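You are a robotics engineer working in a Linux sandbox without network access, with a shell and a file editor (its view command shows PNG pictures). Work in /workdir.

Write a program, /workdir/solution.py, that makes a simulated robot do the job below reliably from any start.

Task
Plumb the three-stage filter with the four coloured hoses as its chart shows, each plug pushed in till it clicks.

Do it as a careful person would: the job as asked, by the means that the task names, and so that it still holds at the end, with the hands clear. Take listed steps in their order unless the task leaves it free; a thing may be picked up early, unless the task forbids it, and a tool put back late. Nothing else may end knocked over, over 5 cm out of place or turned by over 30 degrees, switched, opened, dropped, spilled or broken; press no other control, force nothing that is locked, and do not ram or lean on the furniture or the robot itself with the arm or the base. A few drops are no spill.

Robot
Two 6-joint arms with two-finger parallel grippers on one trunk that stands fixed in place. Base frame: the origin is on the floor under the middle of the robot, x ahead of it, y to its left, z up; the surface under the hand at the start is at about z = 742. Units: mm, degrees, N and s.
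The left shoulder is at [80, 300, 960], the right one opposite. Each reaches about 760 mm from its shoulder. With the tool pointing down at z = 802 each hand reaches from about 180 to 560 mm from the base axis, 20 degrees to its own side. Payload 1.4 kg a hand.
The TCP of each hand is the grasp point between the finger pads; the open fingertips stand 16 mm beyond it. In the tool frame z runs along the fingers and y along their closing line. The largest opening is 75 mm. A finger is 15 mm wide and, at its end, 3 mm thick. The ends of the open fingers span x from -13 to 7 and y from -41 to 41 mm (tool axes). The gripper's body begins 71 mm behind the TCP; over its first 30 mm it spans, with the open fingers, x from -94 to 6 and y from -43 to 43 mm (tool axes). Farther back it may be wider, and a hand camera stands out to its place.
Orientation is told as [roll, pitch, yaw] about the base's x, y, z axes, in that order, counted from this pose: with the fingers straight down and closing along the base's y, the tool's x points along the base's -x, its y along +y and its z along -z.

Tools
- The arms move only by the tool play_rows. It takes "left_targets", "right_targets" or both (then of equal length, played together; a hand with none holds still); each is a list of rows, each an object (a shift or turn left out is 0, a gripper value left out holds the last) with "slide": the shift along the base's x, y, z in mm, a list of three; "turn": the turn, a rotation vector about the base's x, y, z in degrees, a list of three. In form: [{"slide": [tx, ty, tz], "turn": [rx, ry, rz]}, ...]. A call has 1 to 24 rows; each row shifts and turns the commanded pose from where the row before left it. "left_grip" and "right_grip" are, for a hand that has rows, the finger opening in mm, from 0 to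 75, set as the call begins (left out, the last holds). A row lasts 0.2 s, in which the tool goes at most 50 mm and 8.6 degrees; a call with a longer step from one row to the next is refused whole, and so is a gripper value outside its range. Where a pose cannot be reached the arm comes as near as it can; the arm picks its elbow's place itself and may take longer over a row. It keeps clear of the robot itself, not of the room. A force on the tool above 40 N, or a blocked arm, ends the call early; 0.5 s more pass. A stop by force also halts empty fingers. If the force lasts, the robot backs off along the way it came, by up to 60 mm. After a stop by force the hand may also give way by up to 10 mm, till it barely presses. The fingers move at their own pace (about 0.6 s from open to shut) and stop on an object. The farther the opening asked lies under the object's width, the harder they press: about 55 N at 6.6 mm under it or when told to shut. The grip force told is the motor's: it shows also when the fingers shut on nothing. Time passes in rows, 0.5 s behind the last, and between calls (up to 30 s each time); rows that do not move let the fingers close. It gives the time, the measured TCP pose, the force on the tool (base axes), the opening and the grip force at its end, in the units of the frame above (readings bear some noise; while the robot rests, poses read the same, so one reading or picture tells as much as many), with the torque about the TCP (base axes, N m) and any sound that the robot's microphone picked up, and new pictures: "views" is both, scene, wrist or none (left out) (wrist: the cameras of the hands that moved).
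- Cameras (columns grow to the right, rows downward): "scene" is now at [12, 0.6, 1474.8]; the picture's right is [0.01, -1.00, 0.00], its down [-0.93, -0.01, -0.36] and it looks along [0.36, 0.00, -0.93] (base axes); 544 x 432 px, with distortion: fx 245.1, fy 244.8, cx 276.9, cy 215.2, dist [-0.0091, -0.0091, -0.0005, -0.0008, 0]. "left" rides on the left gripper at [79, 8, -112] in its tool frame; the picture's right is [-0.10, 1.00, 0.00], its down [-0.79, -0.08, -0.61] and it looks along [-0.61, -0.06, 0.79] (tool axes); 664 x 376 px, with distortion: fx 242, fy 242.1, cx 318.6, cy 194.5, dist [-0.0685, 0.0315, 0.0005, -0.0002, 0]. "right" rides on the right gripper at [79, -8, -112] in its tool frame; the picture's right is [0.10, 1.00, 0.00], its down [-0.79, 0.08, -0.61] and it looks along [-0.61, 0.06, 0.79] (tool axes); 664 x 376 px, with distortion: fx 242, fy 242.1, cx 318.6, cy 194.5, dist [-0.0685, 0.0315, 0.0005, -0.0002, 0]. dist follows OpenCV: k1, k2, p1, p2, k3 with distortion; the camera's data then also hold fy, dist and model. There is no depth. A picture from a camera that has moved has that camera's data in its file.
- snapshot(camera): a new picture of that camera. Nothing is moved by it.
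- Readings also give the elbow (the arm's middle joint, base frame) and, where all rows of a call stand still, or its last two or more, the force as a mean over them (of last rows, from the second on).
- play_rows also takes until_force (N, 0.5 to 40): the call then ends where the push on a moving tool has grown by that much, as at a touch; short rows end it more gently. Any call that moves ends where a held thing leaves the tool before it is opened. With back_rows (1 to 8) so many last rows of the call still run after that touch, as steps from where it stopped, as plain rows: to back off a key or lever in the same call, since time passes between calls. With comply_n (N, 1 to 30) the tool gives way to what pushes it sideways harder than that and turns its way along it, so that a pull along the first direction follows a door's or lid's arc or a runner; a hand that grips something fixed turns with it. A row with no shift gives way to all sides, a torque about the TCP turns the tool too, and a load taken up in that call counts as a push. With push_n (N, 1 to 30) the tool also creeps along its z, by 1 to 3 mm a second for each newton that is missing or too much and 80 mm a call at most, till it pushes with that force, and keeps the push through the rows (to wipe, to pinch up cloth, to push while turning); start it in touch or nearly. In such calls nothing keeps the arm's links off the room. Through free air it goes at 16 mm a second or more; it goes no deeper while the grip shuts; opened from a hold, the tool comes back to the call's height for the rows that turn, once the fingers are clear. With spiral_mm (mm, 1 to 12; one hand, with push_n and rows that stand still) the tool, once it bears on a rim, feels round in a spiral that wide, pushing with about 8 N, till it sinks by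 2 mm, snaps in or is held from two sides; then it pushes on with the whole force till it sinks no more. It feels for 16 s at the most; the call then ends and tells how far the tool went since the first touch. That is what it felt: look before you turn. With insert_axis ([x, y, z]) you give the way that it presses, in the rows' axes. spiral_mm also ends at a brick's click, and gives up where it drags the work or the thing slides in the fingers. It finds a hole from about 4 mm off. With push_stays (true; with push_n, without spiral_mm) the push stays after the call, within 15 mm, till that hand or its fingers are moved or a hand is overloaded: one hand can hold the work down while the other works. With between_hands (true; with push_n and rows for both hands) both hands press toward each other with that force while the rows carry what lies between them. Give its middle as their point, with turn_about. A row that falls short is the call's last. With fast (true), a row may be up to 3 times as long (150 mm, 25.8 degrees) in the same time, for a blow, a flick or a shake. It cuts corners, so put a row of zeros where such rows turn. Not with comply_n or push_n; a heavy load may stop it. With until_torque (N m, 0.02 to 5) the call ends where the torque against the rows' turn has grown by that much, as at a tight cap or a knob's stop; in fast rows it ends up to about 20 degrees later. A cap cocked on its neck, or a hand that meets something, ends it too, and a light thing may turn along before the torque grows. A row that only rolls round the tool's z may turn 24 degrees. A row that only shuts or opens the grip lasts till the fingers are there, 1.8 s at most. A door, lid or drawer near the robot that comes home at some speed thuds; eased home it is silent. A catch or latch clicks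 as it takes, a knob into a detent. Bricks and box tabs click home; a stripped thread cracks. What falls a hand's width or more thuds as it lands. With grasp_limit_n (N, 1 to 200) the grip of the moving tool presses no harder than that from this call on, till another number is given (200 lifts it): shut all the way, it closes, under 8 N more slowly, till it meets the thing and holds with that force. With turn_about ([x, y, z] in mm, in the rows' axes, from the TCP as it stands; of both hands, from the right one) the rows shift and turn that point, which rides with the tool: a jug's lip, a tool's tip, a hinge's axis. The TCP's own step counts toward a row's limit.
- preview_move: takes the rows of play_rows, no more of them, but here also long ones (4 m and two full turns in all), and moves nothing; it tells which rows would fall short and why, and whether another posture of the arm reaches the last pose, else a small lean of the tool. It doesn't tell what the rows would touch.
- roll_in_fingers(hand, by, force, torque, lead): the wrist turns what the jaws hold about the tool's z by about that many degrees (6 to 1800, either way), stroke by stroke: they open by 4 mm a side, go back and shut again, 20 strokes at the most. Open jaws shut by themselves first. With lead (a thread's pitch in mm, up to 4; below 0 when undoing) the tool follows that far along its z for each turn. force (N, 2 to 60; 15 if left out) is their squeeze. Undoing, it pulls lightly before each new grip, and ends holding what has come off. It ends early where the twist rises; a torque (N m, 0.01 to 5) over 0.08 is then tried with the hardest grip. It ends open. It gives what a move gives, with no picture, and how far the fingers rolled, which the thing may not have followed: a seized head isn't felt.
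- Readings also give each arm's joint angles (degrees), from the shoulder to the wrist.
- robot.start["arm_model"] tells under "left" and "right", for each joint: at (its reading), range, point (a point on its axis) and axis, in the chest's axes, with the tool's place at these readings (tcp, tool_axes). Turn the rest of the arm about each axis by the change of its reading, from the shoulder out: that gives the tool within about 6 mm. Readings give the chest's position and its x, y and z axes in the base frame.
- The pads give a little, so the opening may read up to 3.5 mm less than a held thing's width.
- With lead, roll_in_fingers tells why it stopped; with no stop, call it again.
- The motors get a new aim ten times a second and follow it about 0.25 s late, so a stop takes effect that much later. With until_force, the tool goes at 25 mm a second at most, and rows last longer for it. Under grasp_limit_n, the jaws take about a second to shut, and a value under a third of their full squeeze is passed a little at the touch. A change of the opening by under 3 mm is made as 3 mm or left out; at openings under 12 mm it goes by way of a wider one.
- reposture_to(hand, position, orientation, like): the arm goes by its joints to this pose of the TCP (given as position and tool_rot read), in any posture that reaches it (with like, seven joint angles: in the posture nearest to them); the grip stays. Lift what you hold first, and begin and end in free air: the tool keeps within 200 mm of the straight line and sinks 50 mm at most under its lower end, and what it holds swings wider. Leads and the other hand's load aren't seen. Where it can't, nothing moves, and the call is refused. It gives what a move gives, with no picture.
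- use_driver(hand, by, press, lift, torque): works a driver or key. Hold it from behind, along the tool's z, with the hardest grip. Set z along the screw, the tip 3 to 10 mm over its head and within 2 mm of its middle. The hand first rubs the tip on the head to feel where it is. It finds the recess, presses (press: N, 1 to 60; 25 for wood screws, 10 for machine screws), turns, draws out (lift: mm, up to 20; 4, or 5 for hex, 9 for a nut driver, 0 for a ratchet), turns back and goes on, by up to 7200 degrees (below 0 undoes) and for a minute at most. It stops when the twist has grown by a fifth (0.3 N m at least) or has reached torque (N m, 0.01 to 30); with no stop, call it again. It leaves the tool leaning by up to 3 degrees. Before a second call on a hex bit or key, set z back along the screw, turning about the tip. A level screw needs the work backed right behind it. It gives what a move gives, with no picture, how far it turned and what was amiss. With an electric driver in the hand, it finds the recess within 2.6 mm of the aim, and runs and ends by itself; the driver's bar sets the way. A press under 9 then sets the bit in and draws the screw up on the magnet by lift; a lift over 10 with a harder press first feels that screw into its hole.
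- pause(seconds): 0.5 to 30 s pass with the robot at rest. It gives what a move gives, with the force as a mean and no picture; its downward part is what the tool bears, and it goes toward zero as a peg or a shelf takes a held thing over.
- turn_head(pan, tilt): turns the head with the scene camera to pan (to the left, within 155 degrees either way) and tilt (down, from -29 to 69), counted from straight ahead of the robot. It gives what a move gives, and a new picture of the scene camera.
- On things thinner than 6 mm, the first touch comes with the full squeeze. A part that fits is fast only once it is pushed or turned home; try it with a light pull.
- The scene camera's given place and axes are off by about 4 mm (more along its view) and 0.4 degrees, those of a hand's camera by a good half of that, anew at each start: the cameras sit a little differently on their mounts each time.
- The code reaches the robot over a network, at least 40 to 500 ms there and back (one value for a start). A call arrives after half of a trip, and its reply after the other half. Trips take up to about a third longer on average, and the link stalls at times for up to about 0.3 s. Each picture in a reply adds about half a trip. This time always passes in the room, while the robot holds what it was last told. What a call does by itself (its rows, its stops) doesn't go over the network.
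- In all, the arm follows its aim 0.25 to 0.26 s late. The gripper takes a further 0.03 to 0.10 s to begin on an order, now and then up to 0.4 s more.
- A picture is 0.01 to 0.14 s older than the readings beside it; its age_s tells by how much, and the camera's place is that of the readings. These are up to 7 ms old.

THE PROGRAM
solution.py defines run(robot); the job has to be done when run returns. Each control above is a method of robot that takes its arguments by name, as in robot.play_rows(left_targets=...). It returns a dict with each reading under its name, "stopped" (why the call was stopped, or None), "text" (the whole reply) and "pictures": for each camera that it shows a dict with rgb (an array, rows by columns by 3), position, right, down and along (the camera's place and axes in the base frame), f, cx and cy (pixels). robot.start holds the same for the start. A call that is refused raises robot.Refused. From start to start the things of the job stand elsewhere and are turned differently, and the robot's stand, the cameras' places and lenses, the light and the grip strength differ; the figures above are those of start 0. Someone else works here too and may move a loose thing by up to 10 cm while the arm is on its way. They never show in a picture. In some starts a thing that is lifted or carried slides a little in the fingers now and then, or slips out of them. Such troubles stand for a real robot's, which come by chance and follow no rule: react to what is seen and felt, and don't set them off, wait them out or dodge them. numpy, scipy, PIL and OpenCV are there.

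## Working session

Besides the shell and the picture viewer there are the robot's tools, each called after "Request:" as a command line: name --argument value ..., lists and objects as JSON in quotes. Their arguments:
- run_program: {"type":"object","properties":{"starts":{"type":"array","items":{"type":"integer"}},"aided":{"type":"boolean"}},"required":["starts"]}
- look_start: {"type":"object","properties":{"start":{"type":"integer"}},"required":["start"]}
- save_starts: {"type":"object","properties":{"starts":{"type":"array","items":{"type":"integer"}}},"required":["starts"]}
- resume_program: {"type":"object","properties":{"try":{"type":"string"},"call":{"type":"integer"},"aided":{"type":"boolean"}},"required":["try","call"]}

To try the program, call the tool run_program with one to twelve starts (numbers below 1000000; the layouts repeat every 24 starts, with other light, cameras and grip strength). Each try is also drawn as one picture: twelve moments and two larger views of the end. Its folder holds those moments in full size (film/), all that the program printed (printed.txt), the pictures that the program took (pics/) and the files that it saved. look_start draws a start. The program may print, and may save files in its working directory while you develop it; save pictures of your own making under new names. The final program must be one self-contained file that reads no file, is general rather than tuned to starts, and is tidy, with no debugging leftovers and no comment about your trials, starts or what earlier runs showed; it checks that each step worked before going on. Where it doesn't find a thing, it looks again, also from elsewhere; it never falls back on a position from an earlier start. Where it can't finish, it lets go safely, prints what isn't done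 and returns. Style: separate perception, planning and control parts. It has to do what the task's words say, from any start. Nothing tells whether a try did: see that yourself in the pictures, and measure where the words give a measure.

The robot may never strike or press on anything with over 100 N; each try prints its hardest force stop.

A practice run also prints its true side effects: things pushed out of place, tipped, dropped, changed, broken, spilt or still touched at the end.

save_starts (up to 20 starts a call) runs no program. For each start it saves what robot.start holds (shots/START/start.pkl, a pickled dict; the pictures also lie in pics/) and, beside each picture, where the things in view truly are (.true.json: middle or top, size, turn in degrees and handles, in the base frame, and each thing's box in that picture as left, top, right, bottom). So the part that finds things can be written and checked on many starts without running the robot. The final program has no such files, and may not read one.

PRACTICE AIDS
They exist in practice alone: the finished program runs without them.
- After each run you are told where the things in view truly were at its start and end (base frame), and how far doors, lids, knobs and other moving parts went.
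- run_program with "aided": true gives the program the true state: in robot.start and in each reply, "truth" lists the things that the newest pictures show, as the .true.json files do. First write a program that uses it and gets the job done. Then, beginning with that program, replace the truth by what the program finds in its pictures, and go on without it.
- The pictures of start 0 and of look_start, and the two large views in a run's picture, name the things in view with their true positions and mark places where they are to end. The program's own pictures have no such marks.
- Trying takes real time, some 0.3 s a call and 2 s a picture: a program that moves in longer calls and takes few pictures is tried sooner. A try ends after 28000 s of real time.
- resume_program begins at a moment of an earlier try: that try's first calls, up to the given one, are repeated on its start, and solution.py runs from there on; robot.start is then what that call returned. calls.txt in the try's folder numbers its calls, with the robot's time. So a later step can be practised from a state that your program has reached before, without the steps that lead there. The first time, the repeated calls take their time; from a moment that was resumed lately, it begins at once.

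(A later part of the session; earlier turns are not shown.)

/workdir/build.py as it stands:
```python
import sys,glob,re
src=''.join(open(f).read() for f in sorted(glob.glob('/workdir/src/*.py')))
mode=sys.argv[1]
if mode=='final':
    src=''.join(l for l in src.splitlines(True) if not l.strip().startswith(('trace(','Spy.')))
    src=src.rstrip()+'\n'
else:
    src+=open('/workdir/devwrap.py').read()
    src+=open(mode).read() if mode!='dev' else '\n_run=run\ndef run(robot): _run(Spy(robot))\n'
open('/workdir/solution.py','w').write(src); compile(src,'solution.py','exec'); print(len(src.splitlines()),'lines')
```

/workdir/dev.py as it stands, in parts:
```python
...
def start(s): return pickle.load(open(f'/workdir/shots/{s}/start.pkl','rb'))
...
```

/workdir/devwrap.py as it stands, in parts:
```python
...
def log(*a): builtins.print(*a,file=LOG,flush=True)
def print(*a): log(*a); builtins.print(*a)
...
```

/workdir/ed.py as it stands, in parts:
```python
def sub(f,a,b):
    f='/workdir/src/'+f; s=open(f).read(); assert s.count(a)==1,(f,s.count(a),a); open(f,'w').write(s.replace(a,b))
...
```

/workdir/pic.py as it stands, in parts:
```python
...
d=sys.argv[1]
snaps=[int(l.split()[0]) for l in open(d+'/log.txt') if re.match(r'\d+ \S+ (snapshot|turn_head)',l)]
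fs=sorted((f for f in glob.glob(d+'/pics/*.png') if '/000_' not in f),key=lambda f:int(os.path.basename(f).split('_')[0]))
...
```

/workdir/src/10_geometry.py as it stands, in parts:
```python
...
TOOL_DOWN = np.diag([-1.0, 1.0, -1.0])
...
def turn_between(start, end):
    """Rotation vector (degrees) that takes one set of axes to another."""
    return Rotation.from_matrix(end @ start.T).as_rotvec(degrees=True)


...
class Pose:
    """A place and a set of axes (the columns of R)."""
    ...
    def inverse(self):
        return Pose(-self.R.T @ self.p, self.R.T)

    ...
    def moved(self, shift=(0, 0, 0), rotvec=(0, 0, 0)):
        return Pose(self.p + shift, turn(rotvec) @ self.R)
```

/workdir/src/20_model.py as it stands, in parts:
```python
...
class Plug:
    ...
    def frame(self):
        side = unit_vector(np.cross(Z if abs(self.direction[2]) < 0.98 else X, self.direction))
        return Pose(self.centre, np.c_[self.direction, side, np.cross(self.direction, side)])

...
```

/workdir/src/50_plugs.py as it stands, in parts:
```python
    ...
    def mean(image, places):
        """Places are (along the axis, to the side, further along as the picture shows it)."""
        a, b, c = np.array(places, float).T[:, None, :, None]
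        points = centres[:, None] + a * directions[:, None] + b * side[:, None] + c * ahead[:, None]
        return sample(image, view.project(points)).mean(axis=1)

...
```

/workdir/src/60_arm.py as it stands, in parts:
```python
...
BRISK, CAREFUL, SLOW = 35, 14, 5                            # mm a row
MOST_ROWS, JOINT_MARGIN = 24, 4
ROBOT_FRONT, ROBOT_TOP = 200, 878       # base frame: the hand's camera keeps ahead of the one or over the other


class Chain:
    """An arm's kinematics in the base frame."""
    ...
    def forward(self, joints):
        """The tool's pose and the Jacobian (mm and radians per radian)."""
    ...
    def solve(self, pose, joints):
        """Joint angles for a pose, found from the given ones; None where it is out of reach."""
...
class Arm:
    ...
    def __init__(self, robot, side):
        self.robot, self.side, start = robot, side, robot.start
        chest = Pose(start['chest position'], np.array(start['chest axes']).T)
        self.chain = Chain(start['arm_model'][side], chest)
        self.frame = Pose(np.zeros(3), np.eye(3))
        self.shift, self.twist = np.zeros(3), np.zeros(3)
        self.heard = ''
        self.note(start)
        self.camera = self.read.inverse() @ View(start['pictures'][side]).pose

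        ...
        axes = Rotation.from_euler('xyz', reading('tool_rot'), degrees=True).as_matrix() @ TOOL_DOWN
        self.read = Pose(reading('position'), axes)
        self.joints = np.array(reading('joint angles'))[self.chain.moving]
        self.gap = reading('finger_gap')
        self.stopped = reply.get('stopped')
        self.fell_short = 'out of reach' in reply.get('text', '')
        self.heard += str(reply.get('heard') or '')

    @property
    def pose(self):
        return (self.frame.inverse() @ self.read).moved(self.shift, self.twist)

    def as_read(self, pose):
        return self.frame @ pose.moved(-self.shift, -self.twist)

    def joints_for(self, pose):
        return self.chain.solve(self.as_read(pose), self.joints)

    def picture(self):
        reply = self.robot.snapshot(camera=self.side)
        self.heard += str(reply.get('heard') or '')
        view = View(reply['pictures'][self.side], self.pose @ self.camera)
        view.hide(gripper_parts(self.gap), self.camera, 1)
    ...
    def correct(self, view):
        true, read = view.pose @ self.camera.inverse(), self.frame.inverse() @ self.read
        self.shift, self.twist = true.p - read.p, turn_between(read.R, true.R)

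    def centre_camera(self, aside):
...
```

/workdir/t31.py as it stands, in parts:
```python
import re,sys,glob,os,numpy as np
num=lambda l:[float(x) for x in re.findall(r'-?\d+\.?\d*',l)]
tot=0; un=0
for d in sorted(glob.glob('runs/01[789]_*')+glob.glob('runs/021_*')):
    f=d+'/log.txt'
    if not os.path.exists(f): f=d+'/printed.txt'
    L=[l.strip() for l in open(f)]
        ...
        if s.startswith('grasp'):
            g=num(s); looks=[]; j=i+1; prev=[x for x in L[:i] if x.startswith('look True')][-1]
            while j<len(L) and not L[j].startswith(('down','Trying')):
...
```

```bash
cd /workdir && python build.py dev >/dev/null && cat > t32.py <<'E'
import re,sys,glob,os,pickle,numpy as np
src=''.join(open(f).read() for f in sorted(glob.glob('/workdir/src/*.py'))); trace=lambda *a:None
exec(src)
st=pickle.load(open('shots/0/start.pkl','rb'))
chest=Pose(st['chest position'],np.array(st['chest axes']).T)
CH={s[0]:Chain(st['arm_model'][s],chest) for s in('left','right')}
num=lambda l:[float(x) for x in re.findall(r'-?\d+\.?\d*',l)]
pairs=[]
for d in sorted(glob.glob('runs/01[789]_*')+glob.glob('runs/021_*')):
    f=d+'/log.txt'
    if not os.path.exists(f): f=d+'/printed.txt'
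    pose={}; last={}; side=None; gap={}
    for l in open(f):
        s=l.strip(); w=s.split()
        if len(w)>4 and w[0].isdigit() and w[2] in 'lr' and ' gap ' in s:
            v=num(s); pose[w[2]]=Pose(v[3:6],Rotation.from_euler('xyz',v[6:9],degrees=True).as_matrix()@TOOL_DOWN); gap[w[2]]=v[12]
        elif len(w)>3 and w[2]=='snapshot': side=w[3][0]
        elif s.startswith('look True') and side in pose:
            v=num(s); cur=(pose[side],np.array(v[1:4]),np.array(v[4:7]),v[0],gap[side])
            if side in last and v[0]>=6 and last[side][3]>=6 and gap[side]>20 and last[side][4]>20 and np.linalg.norm(turn_between(cur[0].R,last[side][0].R))>12 and np.linalg.norm(cur[0].p-last[side][0].p)<220:
                pairs.append((side,last[side],cur))
            last[side]=cur
print(len(pairs))
def rep(n,e): e=np.array(e); print(n,'rms',np.sqrt((e**2).mean(0)).round(2),'p95',np.percentile(abs(e),95,axis=0).round(1),'max',abs(e).max(0).round(1))
rep('twist const',[b[2]-a[2] for s,a,b in pairs])
for L in (0,60,100,130,160,200,240,300):
    rep('L%d'%L,[b[1]-a[1]-np.cross(np.radians(a[2]),L*(b[0].R[:,2]-a[0].R[:,2])) for s,a,b in pairs])
e=[];t=[]
for s,a,b in pairs:
    c=CH[s]; ja=c.solve(a[0],c.rest); jb=c.solve(b[0],c.rest)
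    if ja is None or jb is None: continue
    jt=c.solve(a[0].moved(a[1],a[2]),ja)
    if jt is None: continue
    p=c.pose(jb+jt-ja); e.append(b[1]-(p.p-b[0].p)); t.append(b[2]-turn_between(b[0].R,p.R))
rep('joints',e); rep('joints twist',t)
E
python t32.py
```

```text
231
twist const rms [0.85 0.6  0.51] p95 [1.7 1.2 1. ] max [3.9 1.7 1.9]
L0 rms [2.61 3.08 3.24] p95 [5.6 6.6 6.2] max [ 8.2 12.2 12.9]
L60 rms [2.58 3.13 2.7 ] p95 [5.3 6.4 5.3] max [ 8.3 12.2  9.7]
L100 rms [2.6  3.28 2.4 ] p95 [5.  6.6 4.7] max [ 9.2 12.2  9.6]
L130 rms [2.64 3.45 2.21] p95 [5.2 6.9 4.5] max [ 9.8 12.2  9.5]
L160 rms [2.7  3.66 2.06] p95 [5.4 7.3 4.1] max [10.5 12.2  9.4]
L200 rms [2.8  3.99 1.96] p95 [5.4 7.9 3.8] max [11.3 14.3  9.3]
L240 rms [2.93 4.37 1.97] p95 [5.6 8.8 3.8] max [12.2 17.2  9.2]
L300 rms [3.16 4.99 2.19] p95 [ 5.9 10.4  4.3] max [13.5 21.6  9.1]
joints rms [4.24 3.57 3.22] p95 [7.8 7.9 6.5] max [12.8 12.   9.7]
joints twist rms [0.48 0.45 0.42] p95 [0.9 0.9 0.9] max [1.3 1.5 1.4]
```

```bash
cd /workdir && cat >> t32.py <<'E'
print('z only lever')
for L in (160,200,240):
    rep('Lz%d'%L,[b[1]-a[1]-Z*np.cross(np.radians(a[2]),L*(b[0].R[:,2]-a[0].R[:,2]))[2] for s,a,b in pairs])
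data=[]
for s,a,b in pairs:
    c=CH[s]; ja=c.solve(a[0],c.rest); jb=c.solve(b[0],c.rest)
    if ja is None or jb is None: continue
    data.append((c.forward(ja)[1],c.forward(jb)[1],np.r_[a[1],np.radians(a[2])],np.r_[b[1],np.radians(b[2])]))
def errs(v):
    Sq=np.diag(np.radians(np.exp(v[:6]))**2); S0=np.diag(np.r_[np.exp(v[6:9]),np.radians(np.exp(v[9:12]))]**2)
    out=[]
    for Ja,Jb,ea,eb in data:
        q=Sq@Ja.T@np.linalg.solve(Ja@Sq@Ja.T+S0,ea); r=eb-ea-(Jb-Ja)@q
        out.append(np.r_[r[:3],np.degrees(r[3:])])
    return np.array(out)
v0=np.log([.5,.5,.5,2,2,2,5,5,3,.5,.5,.5])
rep('map0',errs(v0))
r=least_squares(lambda v:np.r_[(errs(v)*[1,1,1,2,2,2]).ravel(),(v-v0)*2],v0); print(np.exp(r.x).round(2)); rep('map',errs(r.x))
E
python t32.py | tail -8
```

```text
joints twist rms [0.48 0.45 0.42] p95 [0.9 0.9 0.9] max [1.3 1.5 1.4]
z only lever
Lz160 rms [2.61 3.08 2.06] p95 [5.6 6.6 4.1] max [ 8.2 12.2  9.4]
Lz200 rms [2.61 3.08 1.96] p95 [5.6 6.6 3.8] max [ 8.2 12.2  9.3]
Lz240 rms [2.61 3.08 1.97] p95 [5.6 6.6 3.8] max [ 8.2 12.2  9.2]
map0 rms [3.12 2.25 1.81 0.33 0.37 0.37] p95 [5.7 4.3 3.2 0.6 0.8 0.8] max [7.3 7.2 8.3 1.4 1.3 1.3]
[ 0.15  0.19  0.24  6.37  0.69  1.38 17.67 10.95  9.6   0.79  0.59  0.27]
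map rms [2.25 2.17 1.7  0.29 0.4  0.34] p95 [4.1 4.5 3.  0.6 0.9 0.7] max [5.6 7.1 8.  1.1 1.2 1.2]
```

```bash
cd /workdir && cat ed.py && python - <<'E'
from ed import *
sub('src/60_arm.py','''MOST_ROWS, JOINT_MARGIN = 24, 4
''','''MOST_ROWS, JOINT_MARGIN = 24, 4
WRIST_LEVER = 200                       # how far behind the TCP the hand's twist against its reading arises
''')
sub('src/60_arm.py','''    @property
    def pose(self):
        return (self.frame.inverse() @ self.read).moved(self.shift, self.twist)

    def as_read(self, pose):
        return self.frame @ pose.moved(-self.shift, -self.twist)
''','''    def rise(self, axes):
        """How far the twist lifts the fingers of a hand with these axes."""
        return Z * np.cross(np.radians(self.twist), WRIST_LEVER * axes[:, 2])

    @property
    def pose(self):
        read = self.frame.inverse() @ self.read
        return read.moved(self.shift + self.rise(read.R), self.twist)

    def as_read(self, pose):
        turned = pose.moved(rotvec=-self.twist)
        return self.frame @ turned.moved(-self.shift - self.rise(turned.R))
''')
sub('src/60_arm.py','''        self.shift, self.twist = true.p - read.p, turn_between(read.R, true.R)
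''','''        self.twist = turn_between(read.R, true.R)
        self.shift = true.p - read.p - self.rise(read.R)
''')
E
grep -n "\.shift\b" src/*.py; python build.py dev
```

```text
def sub(f,a,b):
    f='/workdir/src/'+f; s=open(f).read(); assert s.count(a)==1,(f,s.count(a),a); open(f,'w').write(s.replace(a,b))
def between(f,a,b,new):
    f='/workdir/src/'+f; s=open(f).read(); i=s.index(a); j=s.index(b,i) if b else len(s); open(f,'w').write(s[:i]+new+s[j:])
src/60_arm.py:62:        self.shift, self.twist = np.zeros(3), np.zeros(3)
src/60_arm.py:79:        return (self.frame.inverse() @ self.read).moved(self.shift, self.twist)
src/60_arm.py:82:        return self.frame @ pose.moved(-self.shift, -self.twist)
src/60_arm.py:96:        self.shift, self.twist = true.p - read.p, turn_between(read.R, true.R)
src/60_arm.py:100:        self.shift = self.shift + aside * self.pose.R[:, 1]
src/70_hand.py:32:        trace('look', view.located, len(view.marks), self.arm.shift, self.arm.twist)
src/80_job.py:179:            return self.shift(side, colour, view, plugs, spot)
src/80_job.py:189:            return self.shift(side, colour, view, plugs, float(place[1]))
1871 linesTraceback (most recent call last):
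  File "<stdin>", line 2, in <module>
  File "/workdir/ed.py", line 2, in sub
    f='/workdir/src/'+f; s=open(f).read(); assert s.count(a)==1,(f,s.count(a),a); open(f,'w').write(s.replace(a,b))
                           ~~~~^^^
FileNotFoundError: [Errno 2] No such file or directory: '/workdir/src/src/60_arm.py'
```

```bash
cd /workdir && python - <<'E'
from ed import *
sub('60_arm.py','''MOST_ROWS, JOINT_MARGIN = 24, 4
''','''MOST_ROWS, JOINT_MARGIN = 24, 4
WRIST_LEVER = 200                       # how far behind the TCP the hand's twist against its reading arises
''')
sub('60_arm.py','''    @property
    def pose(self):
        return (self.frame.inverse() @ self.read).moved(self.shift, self.twist)

    def as_read(self, pose):
        return self.frame @ pose.moved(-self.shift, -self.twist)
''','''    def rise(self, axes):
        """How far the twist lifts the fingers of a hand with these axes."""
        return Z * np.cross(np.radians(self.twist), WRIST_LEVER * axes[:, 2])

    @property
    def pose(self):
        read = self.frame.inverse() @ self.read
        return read.moved(self.shift + self.rise(read.R), self.twist)

    def as_read(self, pose):
        turned = pose.moved(rotvec=-self.twist)
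        return self.frame @ turned.moved(-self.shift - self.rise(turned.R))
''')
sub('60_arm.py','''        self.shift, self.twist = true.p - read.p, turn_between(read.R, true.R)
''','''        self.twist = turn_between(read.R, true.R)
        self.shift = true.p - read.p - self.rise(read.R)
''')
E
python build.py dev; cat src/50_plugs.py
```

```text
1879 lines
# ---------------------------------------------------------------- perception: plugs


def outline(view, frame, points, spacing):
    """Points (plug's frame) on the outline of a convex part, with the outward normals in the picture."""
    pixels = view.project(frame.out(points))
    order = cv2.convexHull(pixels.astype(np.float32), returnPoints=False).ravel()
    order = np.r_[order, order[0]]
    run = np.r_[0, np.cumsum(np.linalg.norm(np.diff(pixels[order], axis=0), axis=1))]
    stations = np.linspace(0, run[-1], int(np.clip(run[-1] / spacing, 12, 70)), endpoint=False)
    along = lambda table, at: np.stack([np.interp(at % run[-1], run, column) for column in table[order].T], axis=1)
    tangent = along(pixels, stations + 1) - along(pixels, stations - 1)
    normals = tangent[:, ::-1] * (1, -1) / np.maximum(np.linalg.norm(tangent, axis=1, keepdims=True), 1e-6)
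    if np.sum(normals * (along(pixels, stations) - pixels.mean(axis=0))) < 0:
        normals = -normals
    return along(points, stations), normals


def covered_by(view, frame, points, pixels, margin):
    hull = cv2.convexHull(view.project(frame.out(points)).astype(np.float32))
    return np.array([cv2.pointPolygonTest(hull, (float(u), float(v)), True) > -margin for u, v in pixels])


def colour_edges(view, colour, inner, lines):
    """Along lines of pixels, how strongly each step looks like the border of a coloured body.
    The colour's purity has to fall there, which tells the border from the edge of a shadow."""
    rgb = sample(view.balanced, lines).mean(axis=0)
    purity = sample(view.purity(colour), lines).mean(axis=0)
    purity = np.minimum(purity / max(0.8 * np.median(sample(view.purity(colour), inner)), 0.18), 1)
    leaves = np.clip(1.4 * (purity[:, :-8] - purity[:, 8:]) - 0.2, 0, 1)
    contrast = np.linalg.norm(rgb[:, 2:-6] - rgb[:, 6:-2], axis=2)
    return (0.25 + 0.75 * leaves) * contrast / (1 + contrast / 70)


def white_edges(view, lines):
    white = sample(view.white, lines).mean(axis=0)
    return white[:, 2:-6] - white[:, 6:-2]


def edges_of(view, colour, plug, reach):
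    """Where the picture shows the plug's outline: model points, normals, pixels and weights."""
    frame = plug.frame()
    from_ahead = (view.pose.p - plug.centre) @ plug.direction > 0
    steps = np.arange(-reach - 2.5, reach + 2.6, 0.5)
    offsets = steps[4:-4]
    inner = view.project(np.array([plug.at(s) for s in range(-17, 8, 2)]))
    parts = []
    for points in (BODY_POINTS, STEM_POINTS):
        local, normals = outline(view, frame, points, 2.0)
        pixels = view.project(frame.out(local))
        keep = view.inside(pixels, reach + 2)
        keep &= sample(view.hidden.astype(np.float32), pixels - normals) < 0.5
        if points is STEM_POINTS:
            keep &= ~covered_by(view, frame, BODY_POINTS, pixels, 1.5)
        else:
            keep &= ~covered_by(view, frame, NECK_POINTS, pixels, 1.5)
            if from_ahead:
                keep &= ~covered_by(view, frame, STEM_POINTS, pixels, 1.5)
        if not keep.any():
            continue
        local, normals, pixels = local[keep], normals[keep], pixels[keep]
        across, tangents = steps[:, None] * normals[:, None], normals[:, ::-1] * (1, -1)
        lines = np.array([(pixels + t * tangents)[:, None] + across for t in (-0.7, 0, 0.7)])
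        fall = colour_edges(view, colour, inner, lines) if points is BODY_POINTS else white_edges(view, lines)
        best = np.argmax((fall * np.exp(-0.5 * (offsets / (1.2 * reach)) ** 2))[:, 1:-1], axis=1) + 1
        before, peak, after = (fall[np.arange(len(best)), best + k] for k in (-1, 0, 1))
        shift = np.clip(0.5 * (before - after) / np.minimum(before - 2 * peak + after, -1e-3), -1, 1)
        weight = np.clip((peak - 4) / 22, 0, 1) * (1.0 if points is BODY_POINTS else 0.7)
        parts.append((local, normals, pixels + (offsets[best] + 0.5 * shift)[:, None] * normals, weight))
    return [np.concatenate(column) for column in zip(*parts)] if parts else None


def fit_plug(views, colour, plug, belief, reaches=(5, 3, 2, 2)):
    """Lay the plug's outline on its edges in the views. belief(plug) gives the weighted
    misfits against what is known otherwise. The score is the part of the outline that fits."""
    for reach in reaches:
        seen = [(view, edges_of(view, colour, plug, reach)) for view in views]
        seen = [(view, edges) for view, edges in seen if edges is not None]
        if sum(len(edges[0]) for _, edges in seen) < 8:
            return Plug(plug.centre, plug.direction, 0.0)
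        start = plug.frame()
        placed = lambda v: Pose(start.p + v[:3], start.R @ turn((0, v[3], v[4])))

        def offsets(frame):
            return np.concatenate([np.sum((view.project(frame.out(local)) - pixels) * normals, axis=1)
                                   for view, (local, normals, pixels, _) in seen])

        weights = np.concatenate([edges[3] for _, edges in seen])
        slack = 0.3 * reach

        def misfit(v):
            frame = placed(v)
            off = offsets(frame) / slack
            return np.r_[weights * np.sign(off) * np.sqrt(np.log1p(off ** 2)), belief(Plug(frame.p, frame.R[:, 0]))]

        frame = placed(least_squares(misfit, np.zeros(5), method='lm', max_nfev=60).x)
        plug = Plug(frame.p, frame.R[:, 0], float(np.mean((np.abs(offsets(frame)) < 1.0) & (weights > 0.15))))
    return plug


def resting_height(rise):
    """Height over the table of the middle of a plug that touches it at this rise (degrees)."""
    return -Plug(np.zeros(3), heading(0, rise)).lowest()


def on_table(plug):
    """Belief for a plug that lies on the table, or on a hose there."""
    lift = plug.lowest() - TABLE_Z
    rise = angles_of(plug.direction)[1]
    return np.array([lift / (1.0 if lift < 0 else 2.0), rise / 20])


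def likeness(view, share, centres, directions):
    """How much the picture looks like a plug at each of many places (about 1 at best)."""
    sight = centres - view.pose.p
    sight /= np.linalg.norm(sight, axis=1, keepdims=True)
    side = np.cross(sight, directions)
    sine = np.maximum(np.linalg.norm(side, axis=1, keepdims=True), 1e-3)
    side /= sine
    ahead = np.cross(side, sight)

    def mean(image, places):
        """Places are (along the axis, to the side, further along as the picture shows it)."""
        a, b, c = np.array(places, float).T[:, None, :, None]
        points = centres[:, None] + a * directions[:, None] + b * side[:, None] + c * ahead[:, None]
        return sample(image, view.project(points)).mean(axis=1)

    inner = mean(share, [(s, w, 0) for s in (-15, -9, -3, 3, 7) for w in (-5.5, 0, 5.5)])
    flanks = mean(share, [(s, w, 0) for s in (-14, -4, 6) for w in (-11, 11)])
    neck = mean(share, [(s, w, -5) for s in (-24, -29) for w in (-7, 7)])
    hose = mean(share, [(s, 0, -3) for s in (-24, -30)])
    front = mean(share, [(14, w, 5) for w in (-5, 0, 5)] + [(22, 0, 5)])
    stem = mean(view.white, [(17, 0, 2), (20, 0, 1.5)])
    beside = mean(view.white, [(19, -8, 2), (19, 8, 2), (24, 0, 7)])
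    bright = np.clip((stem - beside) / (0.5 * beside + 15), -0.3, 1)
    return 0.75 * inner - 0.25 * flanks - 0.25 * neck + 0.1 * hose - 0.35 * front + 0.25 * bright


def table_zone(view):
    """Pixels that show the table in front of the filter, or things low over it."""
    grid = np.stack(np.meshgrid(np.arange(0, view.width, 4), np.arange(0, view.height, 4)), axis=-1)
    points = view.at_height(grid.reshape(-1, 2), TABLE_Z + BODY_R)
    good = (points[:, 0] < 12) & (np.linalg.norm(points - view.pose.p, axis=1) < 520)
    zone = np.kron(good.reshape(grid.shape[:2]), np.ones((4, 4), bool))[:view.height, :view.width]
    return zone & ~view.hidden


def find_plugs(view, colour):
    """Plugs of one colour that lie on the table or rest on it with their stems."""
    share = view.share(colour)
    solid = cv2.morphologyEx((share > 0.5).astype(np.uint8), cv2.MORPH_CLOSE, np.ones((3, 3), np.uint8))
    thickness = cv2.distanceTransform(solid, cv2.DIST_L2, 5) * table_zone(view)
    rows, columns = np.nonzero((thickness >= cv2.dilate(thickness, np.ones((3, 3), np.uint8))) & (thickness > 2))
    if not len(rows):
        return []
    pixels = np.c_[columns, rows].astype(float)
    spots = view.at_height(pixels, TABLE_Z + BODY_R)
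    radii = thickness[rows, columns] * view.pose.into(spots)[:, 2] / view.focal[0]
    seeds = []
    for k in np.argsort(-radii):
        apart = all(np.linalg.norm(pixels[k] - pixels[j]) > thickness[rows[k], columns[k]] for j in seeds)
        if 5.0 < radii[k] < 19 and apart and len(seeds) < 14:
            seeds.append(k)
    ways = [(heading(yaw, rise), resting_height(rise), abs(rise))
            for yaw in range(0, 360, 10) for rise in (0, -16, -32)]
    directions, heights, tilts = (np.array(column) for column in zip(*ways))
    guesses = []
    for k in seeds:
        ray = view.rays(pixels[k])[0]
        for along in (-13, -8, -4, 0, 5):
            z = TABLE_Z + heights + along * directions[:, 2]
            centres = view.pose.p + ray * ((z - view.pose.p[2]) / ray[2])[:, None] - along * directions
            scores = likeness(view, share, centres, directions) - 0.001 * tilts
            best = int(np.argmax(scores))
            guesses.append(Plug(centres[best], directions[best], scores[best]))
    plugs, tried = [], []
    for guess in sorted(guesses, key=lambda g: -g.score):
        if guess.score < 0.45 or len(tried) >= 6:
            break
        if any(plug_gap(guess, other) < 11 for other in plugs + tried):
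            continue
        tried.append(guess)
        plug = fit_plug([view], colour, guess, on_table)
        look = likeness(view, share, plug.centre[None], plug.direction[None])[0]
        if plug.score > 0.45 and look > 0.5 and all(plug_gap(plug, other) > 11 for other in plugs):
            plugs.append(Plug(plug.centre, plug.direction, plug.score * look))
    return sorted(plugs, key=lambda p: -p.score)


def plug_gap(a, b):
    """The least distance between the axes of two plugs' bodies."""
    one, other = (np.array([p.at(s) for s in (-15, -10, -5, 0, 5)]) for p in (a, b))
    return np.linalg.norm(one[:, None] - other, axis=2).min()


def refine_plug(views, colour, plug):
    """A plug on the table as several views of known place show it together."""
    return fit_plug(views, colour, plug, lambda p: on_table(p) * (0.5, 1), (7, 4, 3, 2, 2))


def room_beside(view, plug, colours):
    """Free distance from a plug's axis to the next hose or plug, on its left and on its right."""
    taken = np.max([view.share(colour) for colour in colours], axis=0)
    frame = plug.frame()
    own = np.zeros(taken.shape, np.uint8)
    for points in (BODY_POINTS, HOSE_START_POINTS):
        cv2.fillConvexPoly(own, cv2.convexHull(np.round(view.project(frame.out(points))).astype(np.int32)), 1)
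    taken[cv2.dilate(own, np.ones((3, 3), np.uint8)) > 0] = 0
    widths = np.arange(BODY_R + 1, 36)
    room = []
    for side in (1, -1):
        points = [[(s, side * w, -2) for s in range(-22, 0, 3)] for w in widths]
        blocked = (sample(taken, view.project(frame.out(points))) > 0.5).sum(axis=1) >= 2
        room.append(widths[np.argmax(blocked)] if blocked.any() else widths[-1])
    return tuple(room)


def fit_held(view, colour, tool, held):
    """The plug between the fingers, in tool axes. One view hardly shows how far off its tip is, so that is kept."""
    expected = held.carried(tool)
    sight = unit_vector(expected.at(TIP) - view.pose.p)

    def belief(plug):
        off = plug.at(TIP) - expected.at(TIP)
        return np.r_[off / 5, off @ sight / 0.2, plug.direction @ tool.R[:, 1] / 0.02,
                     (plug.direction - expected.direction) / 0.12]

    hidden, view.hidden = view.hidden, np.zeros_like(view.hidden)
    plug = fit_plug([view], colour, expected, belief, (7, 5, 3, 2, 2))
    view.hidden = hidden
    return plug.carried(tool.inverse())


def find_held(view, colour, tool, held):
    """Like fit_held, but it also finds a plug that has slid or tipped between the fingers."""
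    best = fit_held(view, colour, tool, held)
    if best.score < 0.6:
        up = np.cross(held.direction, Y)
        for along, lift, tilt in ((0, 4, 0), (0, -4, 0), (0, 0, 14), (0, 0, -14), (7, 0, 0), (-7, 0, 0),
                                  (0, 0, 28), (0, 0, -28)):
            direction = turn(Y * tilt) @ held.direction
            guess = Plug(held.at(GRASP_AT + along) + lift * up - GRASP_AT * direction, direction)
            other = fit_held(view, colour, tool, guess)
            if other.score > best.score + 0.1:
                best = other
    return best


def plug_in_port(port, depth=TIP - SHOULDER):
    return Plug((depth - TIP, PORT_Y[port], 0), X)


def depth_in_port(view, colour, port):
    """How deep a plug of this colour is in a port: 0 where there is none, None where the view doesn't tell."""
    home = plug_in_port(port)
    pixels = view.project(np.array([home.at(s) + w * Y for s in (-16, -9, -2, 4) for w in (-3, 0, 3)]))
    if not view.located or not view.inside(pixels, 6).all() or sample(view.hidden.astype(np.float32), pixels).any():
        return None
    if sample(view.share(colour), pixels).mean() < 0.4:
        return 0.0
    belief = lambda p: np.r_[(p.at(SHOULDER) - home.at(SHOULDER)) / (5, 0.5, 0.5), (p.direction - X) / 0.04]
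    plug = fit_plug([view], colour, home, belief)
    return plug.at(TIP)[0] if plug.score > 0.5 else None
```

Request:
run_program --starts '[37,61,48,28,72,85]'

```text
start 37: the program ran to its end; ended at 620 s after 364 calls; force stops 0; side effects: none; picture: runs/022_start37/film.png
truly, at the start (base frame, mm): red hose middle [265.0, -53.0, 746.0]; red hose plug middle [363.0, -33.0, 749.0], turned 87.0 degrees; red hose plug middle [359.0, -75.0, 749.0], turned 95.0 degrees; yellow hose middle [254.0, 184.0, 746.0]; yellow hose plug middle [350.0, 217.0, 749.0], turned 92.0 degrees; yellow hose plug middle [352.0, 157.0, 749.0], turned 92.0 degrees; green hose middle [321.0, -135.0, 746.0]; green hose plug middle [421.0, -147.0, 749.0], turned 65.0 degrees; green hose plug middle [397.0, -202.0, 749.0], turned 66.0 degrees; blue hose middle [301.0, 84.0, 746.0]; blue hose plug middle [403.0, 87.0, 749.0], turned 74.0 degrees; blue hose plug middle [386.0, 29.0, 749.0], turned 74.0 degrees; scaled disc middle [365.0, -375.0, 750.0], turned -90.0 degrees; spray guard middle [425.0, -505.0, 872.0], turned -90.0 degrees; black disc middle [425.0, -505.0, 868.0], turned -90.0 degrees; short divider middle [615.0, 513.0, 771.0], turned 0.0 degrees
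truly, at the end (base frame, mm): red hose middle [371.0, 167.0, 859.0]; red hose plug middle [466.0, 200.0, 870.0], turned 90.0 degrees; red hose plug middle [466.0, 137.0, 869.0], turned 90.0 degrees; yellow hose middle [370.0, 62.0, 860.0]; yellow hose plug middle [466.0, 93.0, 870.0], turned 90.0 degrees; yellow hose plug middle [466.0, 32.0, 869.0], turned 90.0 degrees; green hose middle [370.0, -43.0, 859.0]; green hose plug middle [466.0, -12.0, 870.0], turned 90.0 degrees; green hose plug middle [466.0, -73.0, 869.0], turned 90.0 degrees; blue hose middle [370.0, -148.0, 860.0]; blue hose plug middle [466.0, -117.0, 870.0], turned 90.0 degrees; blue hose plug middle [466.0, -180.0, 870.0], turned 90.0 degrees; knurled nut middle [425.0, -505.0, 890.0], turned -90.0 degrees; spray guard middle [425.0, -505.0, 872.0], turned -90.0 degrees; black disc middle [425.0, -505.0, 868.0], turned -90.0 degrees; scaled disc middle [365.0, -375.0, 750.0], turned -90.0 degrees

start 61: the program ran to its end; ended at 736 s after 462 calls; force stops 0; side effects: none; picture: runs/022_start61/film.png
truly, at the start (base frame, mm): red hose middle [265.0, -53.0, 746.0]; red hose plug middle [363.0, -33.0, 749.0], turned 87.0 degrees; red hose plug middle [359.0, -75.0, 749.0], turned 95.0 degrees; yellow hose middle [254.0, 184.0, 746.0]; yellow hose plug middle [350.0, 217.0, 749.0], turned 92.0 degrees; yellow hose plug middle [352.0, 157.0, 749.0], turned 92.0 degrees; green hose middle [321.0, -135.0, 746.0]; green hose plug middle [421.0, -147.0, 749.0], turned 65.0 degrees; green hose plug middle [397.0, -202.0, 749.0], turned 66.0 degrees; blue hose middle [301.0, 84.0, 746.0]; blue hose plug middle [403.0, 87.0, 749.0], turned 74.0 degrees; blue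 hose plug middle [386.0, 29.0, 749.0], turned 74.0 degrees; scaled disc middle [365.0, -375.0, 750.0], turned -90.0 degrees; knurled nut middle [425.0, -505.0, 890.0], turned -90.0 degrees; spray guard middle [425.0, -505.0, 872.0], turned -90.0 degrees; black disc middle [425.0, -505.0, 868.0], turned -90.0 degrees
truly, at the end (base frame, mm): red hose middle [371.0, 168.0, 858.0]; red hose plug middle [466.0, 200.0, 869.0], turned 90.0 degrees; red hose plug middle [466.0, 137.0, 870.0], turned 90.0 degrees; yellow hose middle [370.0, 62.0, 858.0]; yellow hose plug middle [466.0, 93.0, 870.0], turned 89.0 degrees; yellow hose plug middle [466.0, 32.0, 869.0], turned 90.0 degrees; green hose middle [370.0, -44.0, 858.0]; green hose plug middle [466.0, -12.0, 869.0], turned 90.0 degrees; green hose plug middle [466.0, -73.0, 869.0], turned 90.0 degrees; blue hose middle [370.0, -149.0, 859.0]; blue hose plug middle [465.0, -117.0, 869.0], turned 90.0 degrees; blue hose plug middle [466.0, -180.0, 869.0], turned 91.0 degrees; knurled nut middle [425.0, -505.0, 890.0], turned -90.0 degrees; spray guard middle [425.0, -505.0, 872.0], turned -90.0 degrees; black disc middle [425.0, -505.0, 868.0], turned -90.0 degrees; scrap tray middle [335.0, -650.0, 756.0], turned -90.0 degrees
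Trying again: the plug did not go into its port.

start 48: the program ran to its end; ended at 596 s after 386 calls; force stops 0; side effects: none; picture: runs/022_start48/film.png
truly, at the start (base frame, mm): red hose middle [234.0, 62.0, 746.0]; red hose plug middle [328.0, 98.0, 749.0], turned 94.0 degrees; red hose plug middle [332.0, 38.0, 749.0], turned 94.0 degrees; yellow hose middle [274.0, 296.0, 748.0]; yellow hose plug middle [365.0, 332.0, 749.0], turned 95.0 degrees; yellow hose plug middle [370.0, 301.0, 750.0], turned 110.0 degrees; green hose middle [276.0, -59.0, 746.0]; green hose plug middle [372.0, -89.0, 749.0], turned 55.0 degrees; green hose plug middle [338.0, -138.0, 749.0], turned 55.0 degrees; blue hose middle [253.0, 236.0, 748.0]; blue hose plug middle [351.0, 223.0, 750.0], turned 65.0 degrees; blue hose plug middle [334.0, 176.0, 749.0], turned 70.0 degrees; knurled nut middle [375.0, -405.0, 890.0], turned -90.0 degrees; spray guard middle [375.0, -405.0, 872.0], turned -90.0 degrees; black disc middle [375.0, -405.0, 868.0], turned -90.0 degrees; scaled disc middle [315.0, -275.0, 750.0], turned -90.0 degrees
truly, at the end (base frame, mm): red hose middle [320.0, 267.0, 860.0]; red hose plug middle [416.0, 300.0, 870.0], turned 91.0 degrees; red hose plug middle [416.0, 237.0, 870.0], turned 90.0 degrees; yellow hose middle [320.0, 163.0, 868.0]; yellow hose plug middle [416.0, 132.0, 869.0], turned -90.0 degrees; yellow hose plug middle [416.0, 193.0, 870.0], turned -90.0 degrees; green hose middle [320.0, 56.0, 858.0]; green hose plug middle [416.0, 88.0, 869.0], turned 91.0 degrees; green hose plug middle [416.0, 27.0, 870.0], turned 90.0 degrees; blue hose middle [324.0, -47.0, 846.0]; blue hose plug middle [416.0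, -17.0, 870.0], turned 88.0 degrees; blue hose plug middle [416.0, -80.0, 869.0], turned 90.0 degrees; knurled nut middle [375.0, -405.0, 890.0], turned -90.0 degrees; spray guard middle [375.0, -405.0, 872.0], turned -90.0 degrees; black disc middle [375.0, -405.0, 868.0], turned -90.0 degrees; scrap tray middle [285.0, -550.0, 756.0], turned -90.0 degrees

start 28: the program ran to its end; ended at 656 s after 351 calls; force stops 1, the hardest at 40 N; side effects: none; picture: runs/022_start28/film.png
truly, at the start (base frame, mm): red hose middle [316.0, -59.0, 746.0]; red hose plug middle [410.0, -22.0, 749.0], turned 95.0 degrees; red hose plug middle [414.0, -82.0, 749.0], turned 95.0 degrees; yellow hose middle [248.0, 174.0, 746.0]; yellow hose plug middle [343.0, 210.0, 749.0], turned 93.0 degrees; yellow hose plug middle [346.0, 150.0, 749.0], turned 93.0 degrees; green hose middle [312.0, -261.0, 746.0]; green hose plug middle [375.0, -182.0, 749.0], turned 124.0 degrees; green hose plug middle [409.0, -232.0, 749.0], turned 124.0 degrees; blue hose middle [261.0, 37.0, 746.0]; blue hose plug middle [352.0, 80.0, 749.0], turned 98.0 degrees; blue hose plug middle [360.0, 21.0, 749.0], turned 98.0 degrees; scaled disc middle [365.0, -375.0, 750.0], turned -90.0 degrees; knurled nut middle [425.0, -505.0, 890.0], turned -90.0 degrees; spray guard middle [425.0, -505.0, 872.0], turned -90.0 degrees; black disc middle [425.0, -505.0, 868.0], turned -90.0 degrees
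truly, at the end (base frame, mm): red hose middle [371.0, 168.0, 859.0]; red hose plug middle [466.0, 200.0, 870.0], turned 90.0 degrees; red hose plug middle [466.0, 137.0, 869.0], turned 90.0 degrees; yellow hose middle [370.0, 62.0, 860.0]; yellow hose plug middle [466.0, 93.0, 870.0], turned 90.0 degrees; yellow hose plug middle [466.0, 32.0, 869.0], turned 90.0 degrees; green hose middle [370.0, -43.0, 860.0]; green hose plug middle [466.0, -12.0, 870.0], turned 91.0 degrees; green hose plug middle [466.0, -73.0, 869.0], turned 90.0 degrees; blue hose middle [370.0, -148.0, 859.0]; blue hose plug middle [466.0, -117.0, 869.0], turned 90.0 degrees; blue hose plug middle [466.0, -180.0, 870.0], turned 90.0 degrees; knurled nut middle [425.0, -505.0, 890.0], turned -90.0 degrees; spray guard middle [425.0, -505.0, 872.0], turned -90.0 degrees; black disc middle [425.0, -505.0, 868.0], turned -90.0 degrees; scrap tray middle [335.0, -650.0, 756.0], turned -90.0 degrees

start 72: the program ran to its end; ended at 732 s after 385 calls; force stops 0; side effects: none; picture: runs/022_start72/film.png
truly, at the start (base frame, mm): red hose middle [234.0, 62.0, 746.0]; red hose plug middle [328.0, 98.0, 749.0], turned 94.0 degrees; red hose plug middle [332.0, 38.0, 749.0], turned 94.0 degrees; yellow hose middle [274.0, 296.0, 748.0]; yellow hose plug middle [365.0, 332.0, 749.0], turned 95.0 degrees; yellow hose plug middle [370.0, 301.0, 750.0], turned 110.0 degrees; green hose middle [276.0, -59.0, 746.0]; green hose plug middle [372.0, -89.0, 749.0], turned 55.0 degrees; green hose plug middle [338.0, -138.0, 749.0], turned 55.0 degrees; blue hose middle [253.0, 236.0, 748.0]; blue hose plug middle [351.0, 223.0, 750.0], turned 65.0 degrees; blue hose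 plug middle [334.0, 176.0, 749.0], turned 70.0 degrees; knurled nut middle [375.0, -405.0, 890.0], turned -90.0 degrees; spray guard middle [375.0, -405.0, 872.0], turned -90.0 degrees; black disc middle [375.0, -405.0, 868.0], turned -90.0 degrees; scaled disc middle [315.0, -275.0, 750.0], turned -90.0 degrees
truly, at the end (base frame, mm): red hose middle [321.0, 268.0, 857.0]; red hose plug middle [416.0, 300.0, 869.0], turned 88.0 degrees; red hose plug middle [416.0, 237.0, 870.0], turned 90.0 degrees; yellow hose middle [320.0, 163.0, 867.0]; yellow hose plug middle [416.0, 132.0, 869.0], turned -90.0 degrees; yellow hose plug middle [416.0, 193.0, 870.0], turned -90.0 degrees; green hose middle [320.0, 57.0, 859.0]; green hose plug middle [416.0, 88.0, 870.0], turned 90.0 degrees; green hose plug middle [416.0, 27.0, 869.0], turned 90.0 degrees; blue hose middle [323.0, -47.0, 848.0]; blue hose plug middle [416.0, -17.0, 869.0], turned 90.0 degrees; blue hose plug middle [416.0, -80.0, 869.0], turned 91.0 degrees; knurled nut middle [375.0, -405.0, 890.0], turned -90.0 degrees; spray guard middle [375.0, -405.0, 872.0], turned -90.0 degrees; black disc middle [375.0, -405.0, 868.0], turned -90.0 degrees; scrap tray middle [285.0, -550.0, 756.0], turned -90.0 degrees

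start 85: the program ran to its end; ended at 690 s after 384 calls; force stops 0; side effects: none; picture: runs/022_start85/film.png
truly, at the start (base frame, mm): red hose middle [265.0, -53.0, 746.0]; red hose plug middle [363.0, -33.0, 749.0], turned 87.0 degrees; red hose plug middle [359.0, -75.0, 749.0], turned 95.0 degrees; yellow hose middle [254.0, 184.0, 746.0]; yellow hose plug middle [350.0, 217.0, 749.0], turned 92.0 degrees; yellow hose plug middle [352.0, 157.0, 749.0], turned 92.0 degrees; green hose middle [321.0, -135.0, 746.0]; green hose plug middle [421.0, -147.0, 749.0], turned 65.0 degrees; green hose plug middle [397.0, -202.0, 749.0], turned 66.0 degrees; blue hose middle [301.0, 84.0, 746.0]; blue hose plug middle [403.0, 87.0, 749.0], turned 74.0 degrees; blue hose plug middle [386.0, 29.0, 749.0], turned 74.0 degrees; scaled disc middle [365.0, -375.0, 750.0], turned -90.0 degrees; knurled nut middle [425.0, -505.0, 890.0], turned -90.0 degrees; spray guard middle [425.0, -505.0, 872.0], turned -90.0 degrees; black disc middle [425.0, -505.0, 868.0], turned -90.0 degrees
truly, at the end (base frame, mm): red hose middle [371.0, 168.0, 859.0]; red hose plug middle [466.0, 200.0, 870.0], turned 90.0 degrees; red hose plug middle [466.0, 137.0, 869.0], turned 90.0 degrees; yellow hose middle [370.0, 61.0, 859.0]; yellow hose plug middle [466.0, 93.0, 870.0], turned 90.0 degrees; yellow hose plug middle [466.0, 32.0, 869.0], turned 90.0 degrees; green hose middle [370.0, -43.0, 860.0]; green hose plug middle [466.0, -12.0, 870.0], turned 91.0 degrees; green hose plug middle [466.0, -73.0, 869.0], turned 90.0 degrees; blue hose middle [371.0, -149.0, 859.0]; blue hose plug middle [466.0, -117.0, 869.0], turned 90.0 degrees; blue hose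 plug middle [466.0, -180.0, 870.0], turned 91.0 degrees; knurled nut middle [425.0, -505.0, 890.0], turned -90.0 degrees; spray guard middle [425.0, -505.0, 872.0], turned -90.0 degrees; black disc middle [425.0, -505.0, 868.0], turned -90.0 degrees; scrap tray middle [335.0, -650.0, 756.0], turned -90.0 degrees
Trying again: the plug is no longer where it was seen.
```

```bash
cd /workdir && python grips.py runs/022_start61 runs/022_start85 runs/022_start37 | cut -c1-200; sed -i 's/01\[789\]_\*/022_*/; s/+glob.glob(.runs\/021_\*.)//' t31.py; python t31.py | cut -c1-230; grep -n "force" runs/022_start28/log.txt | cut -c1-260
```

```text
runs/022_start61
l x-112 yaw  -3 rise   2 L35 R  0 first -11.3/ 5.9/L35 gap 14.3
r x -54 yaw -24 rise   4 L35 R  0 first -10.8/ 4.1/L37 gap 14.3
r x -73 yaw -16 rise   2 L35 R  0 first -12.1/ 3.4/L35 gap 14.3 touched -12.4/ 3.6/L33 17* IN 6 True
r x -62 yaw -37 rise -24 L35 R-10 first -13.1/-0.5/L36 gap 14.6 touched -13.0/-1.9/L37 17 22* IN 7 True
r x-101 yaw  -9 rise   3 L35 R 10 first -11.3/ 6.5/L36 gap 14.3 touched -11.7/ 6.6/L32 17 22* IN 5 True
r x -82 yaw  48 rise -25 L35 R 10 first -13.1/-2.1/L36 gap 14.6 touched  -8.4/-4.0/L34 !! the plug did not go into its port.
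l x -97 yaw  54 rise -24 L35 R  0 first -11.9/ 0.1/L32 gap 14.9 touched -10.3/-0.8/L32 17 22* IN 4 True
l x-124 yaw   2 rise   1 L35 R  0 first -10.4/ 4.3/L33 gap 14.3 touched  -9.7/ 4.1/L32 17 22 26 28.5 31* IN 3 True
l x -81 yaw  46 rise -24 L28 R 10 first -11.5/ 0.0/L29 gap 14.6 touched -12.0/ 0.1/L27 17 22 26 28.5* IN 2 True
l x-114 yaw -20 rise  -0 L35 R  0 first -11.3/ 4.0/L37 gap 14.3 touched -10.6/ 4.0/L33 17 22* IN 1 True
l x -86 yaw  49 rise -26 L35 R 10 first -11.7/-0.5/L35 gap 14.6 touched -11.2/-1.5/L36 17 22 26* IN 0 True
runs/022_start85
l x-113 yaw  -3 rise   2 L35 R  0 first -13.1/ 4.0/L33 gap 14.5
r x -53 yaw -24 rise   1 L35 R  0 first -11.0/ 3.1/L37 gap 14.2
r x -73 yaw -16 rise   2 L35 R  0 first -11.6/ 2.3/L35 gap 14.2 touched -11.3/ 2.1/L34 17 22 26* IN 6 True
r x -62 yaw -37 rise -26 L35 R-10 first -11.8/ 0.2/L34 gap 14.5 touched -11.5/-1.0/L36 17 22* IN 7 True
r x -99 yaw  -8 rise   1 L35 R 10 first -10.8/ 5.9/L38 gap 14.5 touched  -9.8/ 5.6/L36 17 22* IN 5 True
r x -83 yaw  46 rise -28 L35 R 10 first -11.2/ 0.9/L33 gap 14.5 touched -11.3/ 1.0/L32 17 22 26 28.5* IN 4 True
l x-125 yaw   2 rise   3 L28 R  0 first -10.8/ 2.2/L26 gap 14.5 touched -10.9/ 2.1/L25 17 22 26* IN 3 True
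l x -75 yaw  44 rise -24 L35 R 10 first -11.7/ 0.1/L39 gap 14.5 touched -13.5/ 0.6/L35 17 22 26 28.5 31* IN 2 True
l x-115 yaw -20 rise  -0 L35 R  0 first -11.3/ 2.1/L37 gap 14.5 touched -11.5/ 2.7/L33 17 22 26 28.5* IN 1 True
l x -87 yaw  75 rise  10 L35 R  0 !! the plug is no longer where it was seen.
l x -60 yaw  43 rise -22 L35 R 10 first -12.4/-0.6/L36 gap 14.5 touched -15.9/ 1.2/L31 17 22* IN 0 True
runs/022_start37
l x-112 yaw  -3 rise   1 L35 R  0 first -11.9/ 1.5/L34 gap 14.4
r x -54 yaw -24 rise   2 L35 R  0 first -12.0/ 4.1/L37 gap 14.4
r x -73 yaw -16 rise   2 L35 R  0 first -12.0/ 1.7/L36 gap 14.4 touched -11.6/ 1.6/L35 17 22* IN 6 True
r x -67 yaw -38 rise -25 L28 R-10 first -11.6/ 0.9/L30 gap 14.3 touched -13.5/ 0.3/L31 17 22* IN 7 True
r x-101 yaw  -7 rise   1 L35 R 10 first -11.9/ 4.7/L36 gap 14.4 touched -12.4/ 4.3/L34 17 22* IN 5 True
r x -79 yaw  46 rise -26 L35 R 10 first -11.4/-0.6/L34 gap 14.6 touched -10.5/-1.1/L32 17 22* IN 4 True
l x-125 yaw   2 rise   2 L28 R  0 first -11.6/ 1.1/L28 gap 14.4 touched -10.7/ 0.8/L27 17 22 26 28.5* IN 3 True
l x -78 yaw  45 rise -24 L35 R 10 first -11.1/-0.6/L38 gap 14.4 touched -11.4/-0.7/L34 17 22 26 28.5* IN 2 True
l x-111 yaw -19 rise   0 L35 R  0 first -12.9/ 0.3/L36 gap 14.4 touched -12.9/ 0.9/L32 17 22 26* IN 1 True
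l x -90 yaw  50 rise -27 L35 R  0 first -11.3/-0.4/L36 gap 14.6 touched -15.4/ 1.1/L32 17 22* IN 0 True
022_start28 right x-100 y-193 yaw34 rise2 L35 R0 | n 3 | gap ['14.3'] | look True 4 [11.4 -4.9  1.7] [-1.1 -0.1 -0.8] | was 16 [13.9 -3.6 -2. ] [- | held [-29.8  -0.2  28.7] [-82.6  -0.5  5
022_start37 left x-90 y246 yaw50 rise-27 L35 R0 | n 3 | gap ['14.6'] | look False 3 [ 1.7  1.9 -6.3] [ 0.9  5.5 -0.  | was 10 [ 1.7  1.9 -6.3] [  | touch [ -3.4 189.6   8.3] [-2.2 -0.1  2.9]
022_start48 left x-97 y-12 yaw4 rise1 L10 R0 | n 3 | gap ['14.5'] | look True 5 [12.7 21.2 -4.3] [ 4.3  0.4 -1.4] | was 14 [12.4 20.5 -6.1] [  | held [-36.1  -0.1  16.4] [-97.5  -0.2  2
022_start48 right x-53 y-199 yaw-35 rise2 L35 R0 | n 0 | gap ['14.5'] | look False 3 [ 4.2 -3.2 -1.4] [-1.5  1.7  2.3 | was 16 [ 4.2 -3.2 -1.4] [- | held [-30.3  -0.5  35.5] [-81.4  -1.5  5
022_start48 left x-84 y108 yaw-19 rise7 L35 R10 | n 3 | gap ['14.5'] | look True 4 [ 9.7 13.  -1.6] [ 3.2  2.1 -0.3] | was 15 [ 7.2 13.  -4.8] [  | touch [-3.3 21.2  9.7] [-2.2 -0.2  2.9]
022_start48 left x-79 y241 yaw44 rise-28 L35 R0 | n 3 | gap ['14.5'] | look True 4 [6.9 1.2 0.1] [ 1.4  4.3 -0.8] | was 11 [ 5.3  5.9 -3.5] [  | touch [ -2.7 189.1   8.7] [-1.7 -0.1  2.2]
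022_start61 right x-62 y-229 yaw-37 rise-24 L35 R-10 | n 0 | gap ['14.6'] | look False 3 [11.7 -1.3 -1.2] [-2.9  1.   3.2 | was 15 [11.7 -1.3 -1.2] [- | touch [   0.4 -190.3   10.6] [ 0.3 -0.  -0.3]
022_start61 left x-97 y43 yaw54 rise-24 L35 R0 | n 3 | gap ['14.9'] | look False 3 [ 9.1 23.8 -2.3] [4.4 3.8 0.7] | was 12 [ 9.1 23.8 -2.3] [4 | touch [  1.9 -24.   14.4] [ 1.3  0.1 -1.6]
022_start72 left x-97 y-13 yaw4 rise1 L10 R0 | n 0 | gap ['15.0'] | look True 5 [ 7.4 14.6 -5.1] [ 4.8  0.8 -1.8] | was 16 [ 7.9 14.9 -6.8] [  | held [-34.7   0.8  15. ] [-98.3   2.3  1
022_start72 right x-53 y-199 yaw-36 rise3 L35 R0 | n 3 | gap ['15.0'] | look False 3 [ 2.4 -1.7 -1.1] [-1.5  1.7  2.  | was 14 [ 2.4 -1.7 -1.1] [- | held [-25.3  -1.1  34.9] [-80.7  -1.6  5
022_start72 right x-88 y-246 yaw-52 rise-24 L28 R0 | n 0 | gap ['15.0'] | look False 3 [ 2.2 -4.3 -1.8] [-1.3  1.6  2.1 | was 15 [ 9.9 17.6 -9.3] [  | touch [   0.4 -188.8   11.2] [ 0.3 -0.  -0.3]
022_start72 left x-122 y130 yaw86 rise2 L28 R-10 | n 3 | gap ['14.7'] | look False 3 [ 3.4 11.2 -6.2] [ 3.8  1.4 -1.4 | was 10 [ 3.4 11.2 -6.2] [  | held [-29.8   0.7  28.3] [-89.5   2.   4
022_start72 left x-76 y243 yaw44 rise-26 L35 R0 | n 3 | gap ['15.0'] | look True 4 [ 2.1 -0.5 -0.3] [ 1.5  4.8 -0.8] | was 10 [ 3.1  1.7 -4.6] [  | touch [ -2.  189.3   7.3] [-1.3 -0.1  1.7]
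022_start85 left x-87 y258 yaw75 rise10 L35 R0 | n 0 | gap [] |  | was 9 [ 4.9 10.5 -4.1] [1. | Trying again: the plug is no longer wher
022_start85 left x-60 y254 yaw43 rise-22 L35 R10 | n 3 | gap ['14.5'] | look True 4 [3.  3.9 0.7] [-0.5  7.6  2.2] | was 11 [ 4.6  8.1 -3.7] [- | touch [  3.7 187.5  16.2] [ 2.5  0.2 -3.1]
64 15
409:235 444.5 l 23 [452.8, 26.5, 886.2] [-2.0, -29.4, 0.8] F [-0.9, 0.0, -3.4] gap 14.3 54.2 stopped in row 9 (left hand): the force on the tool passed its limit at 40 N (the readings are from after the stop); the commanded pose is now the measured one snap 
```

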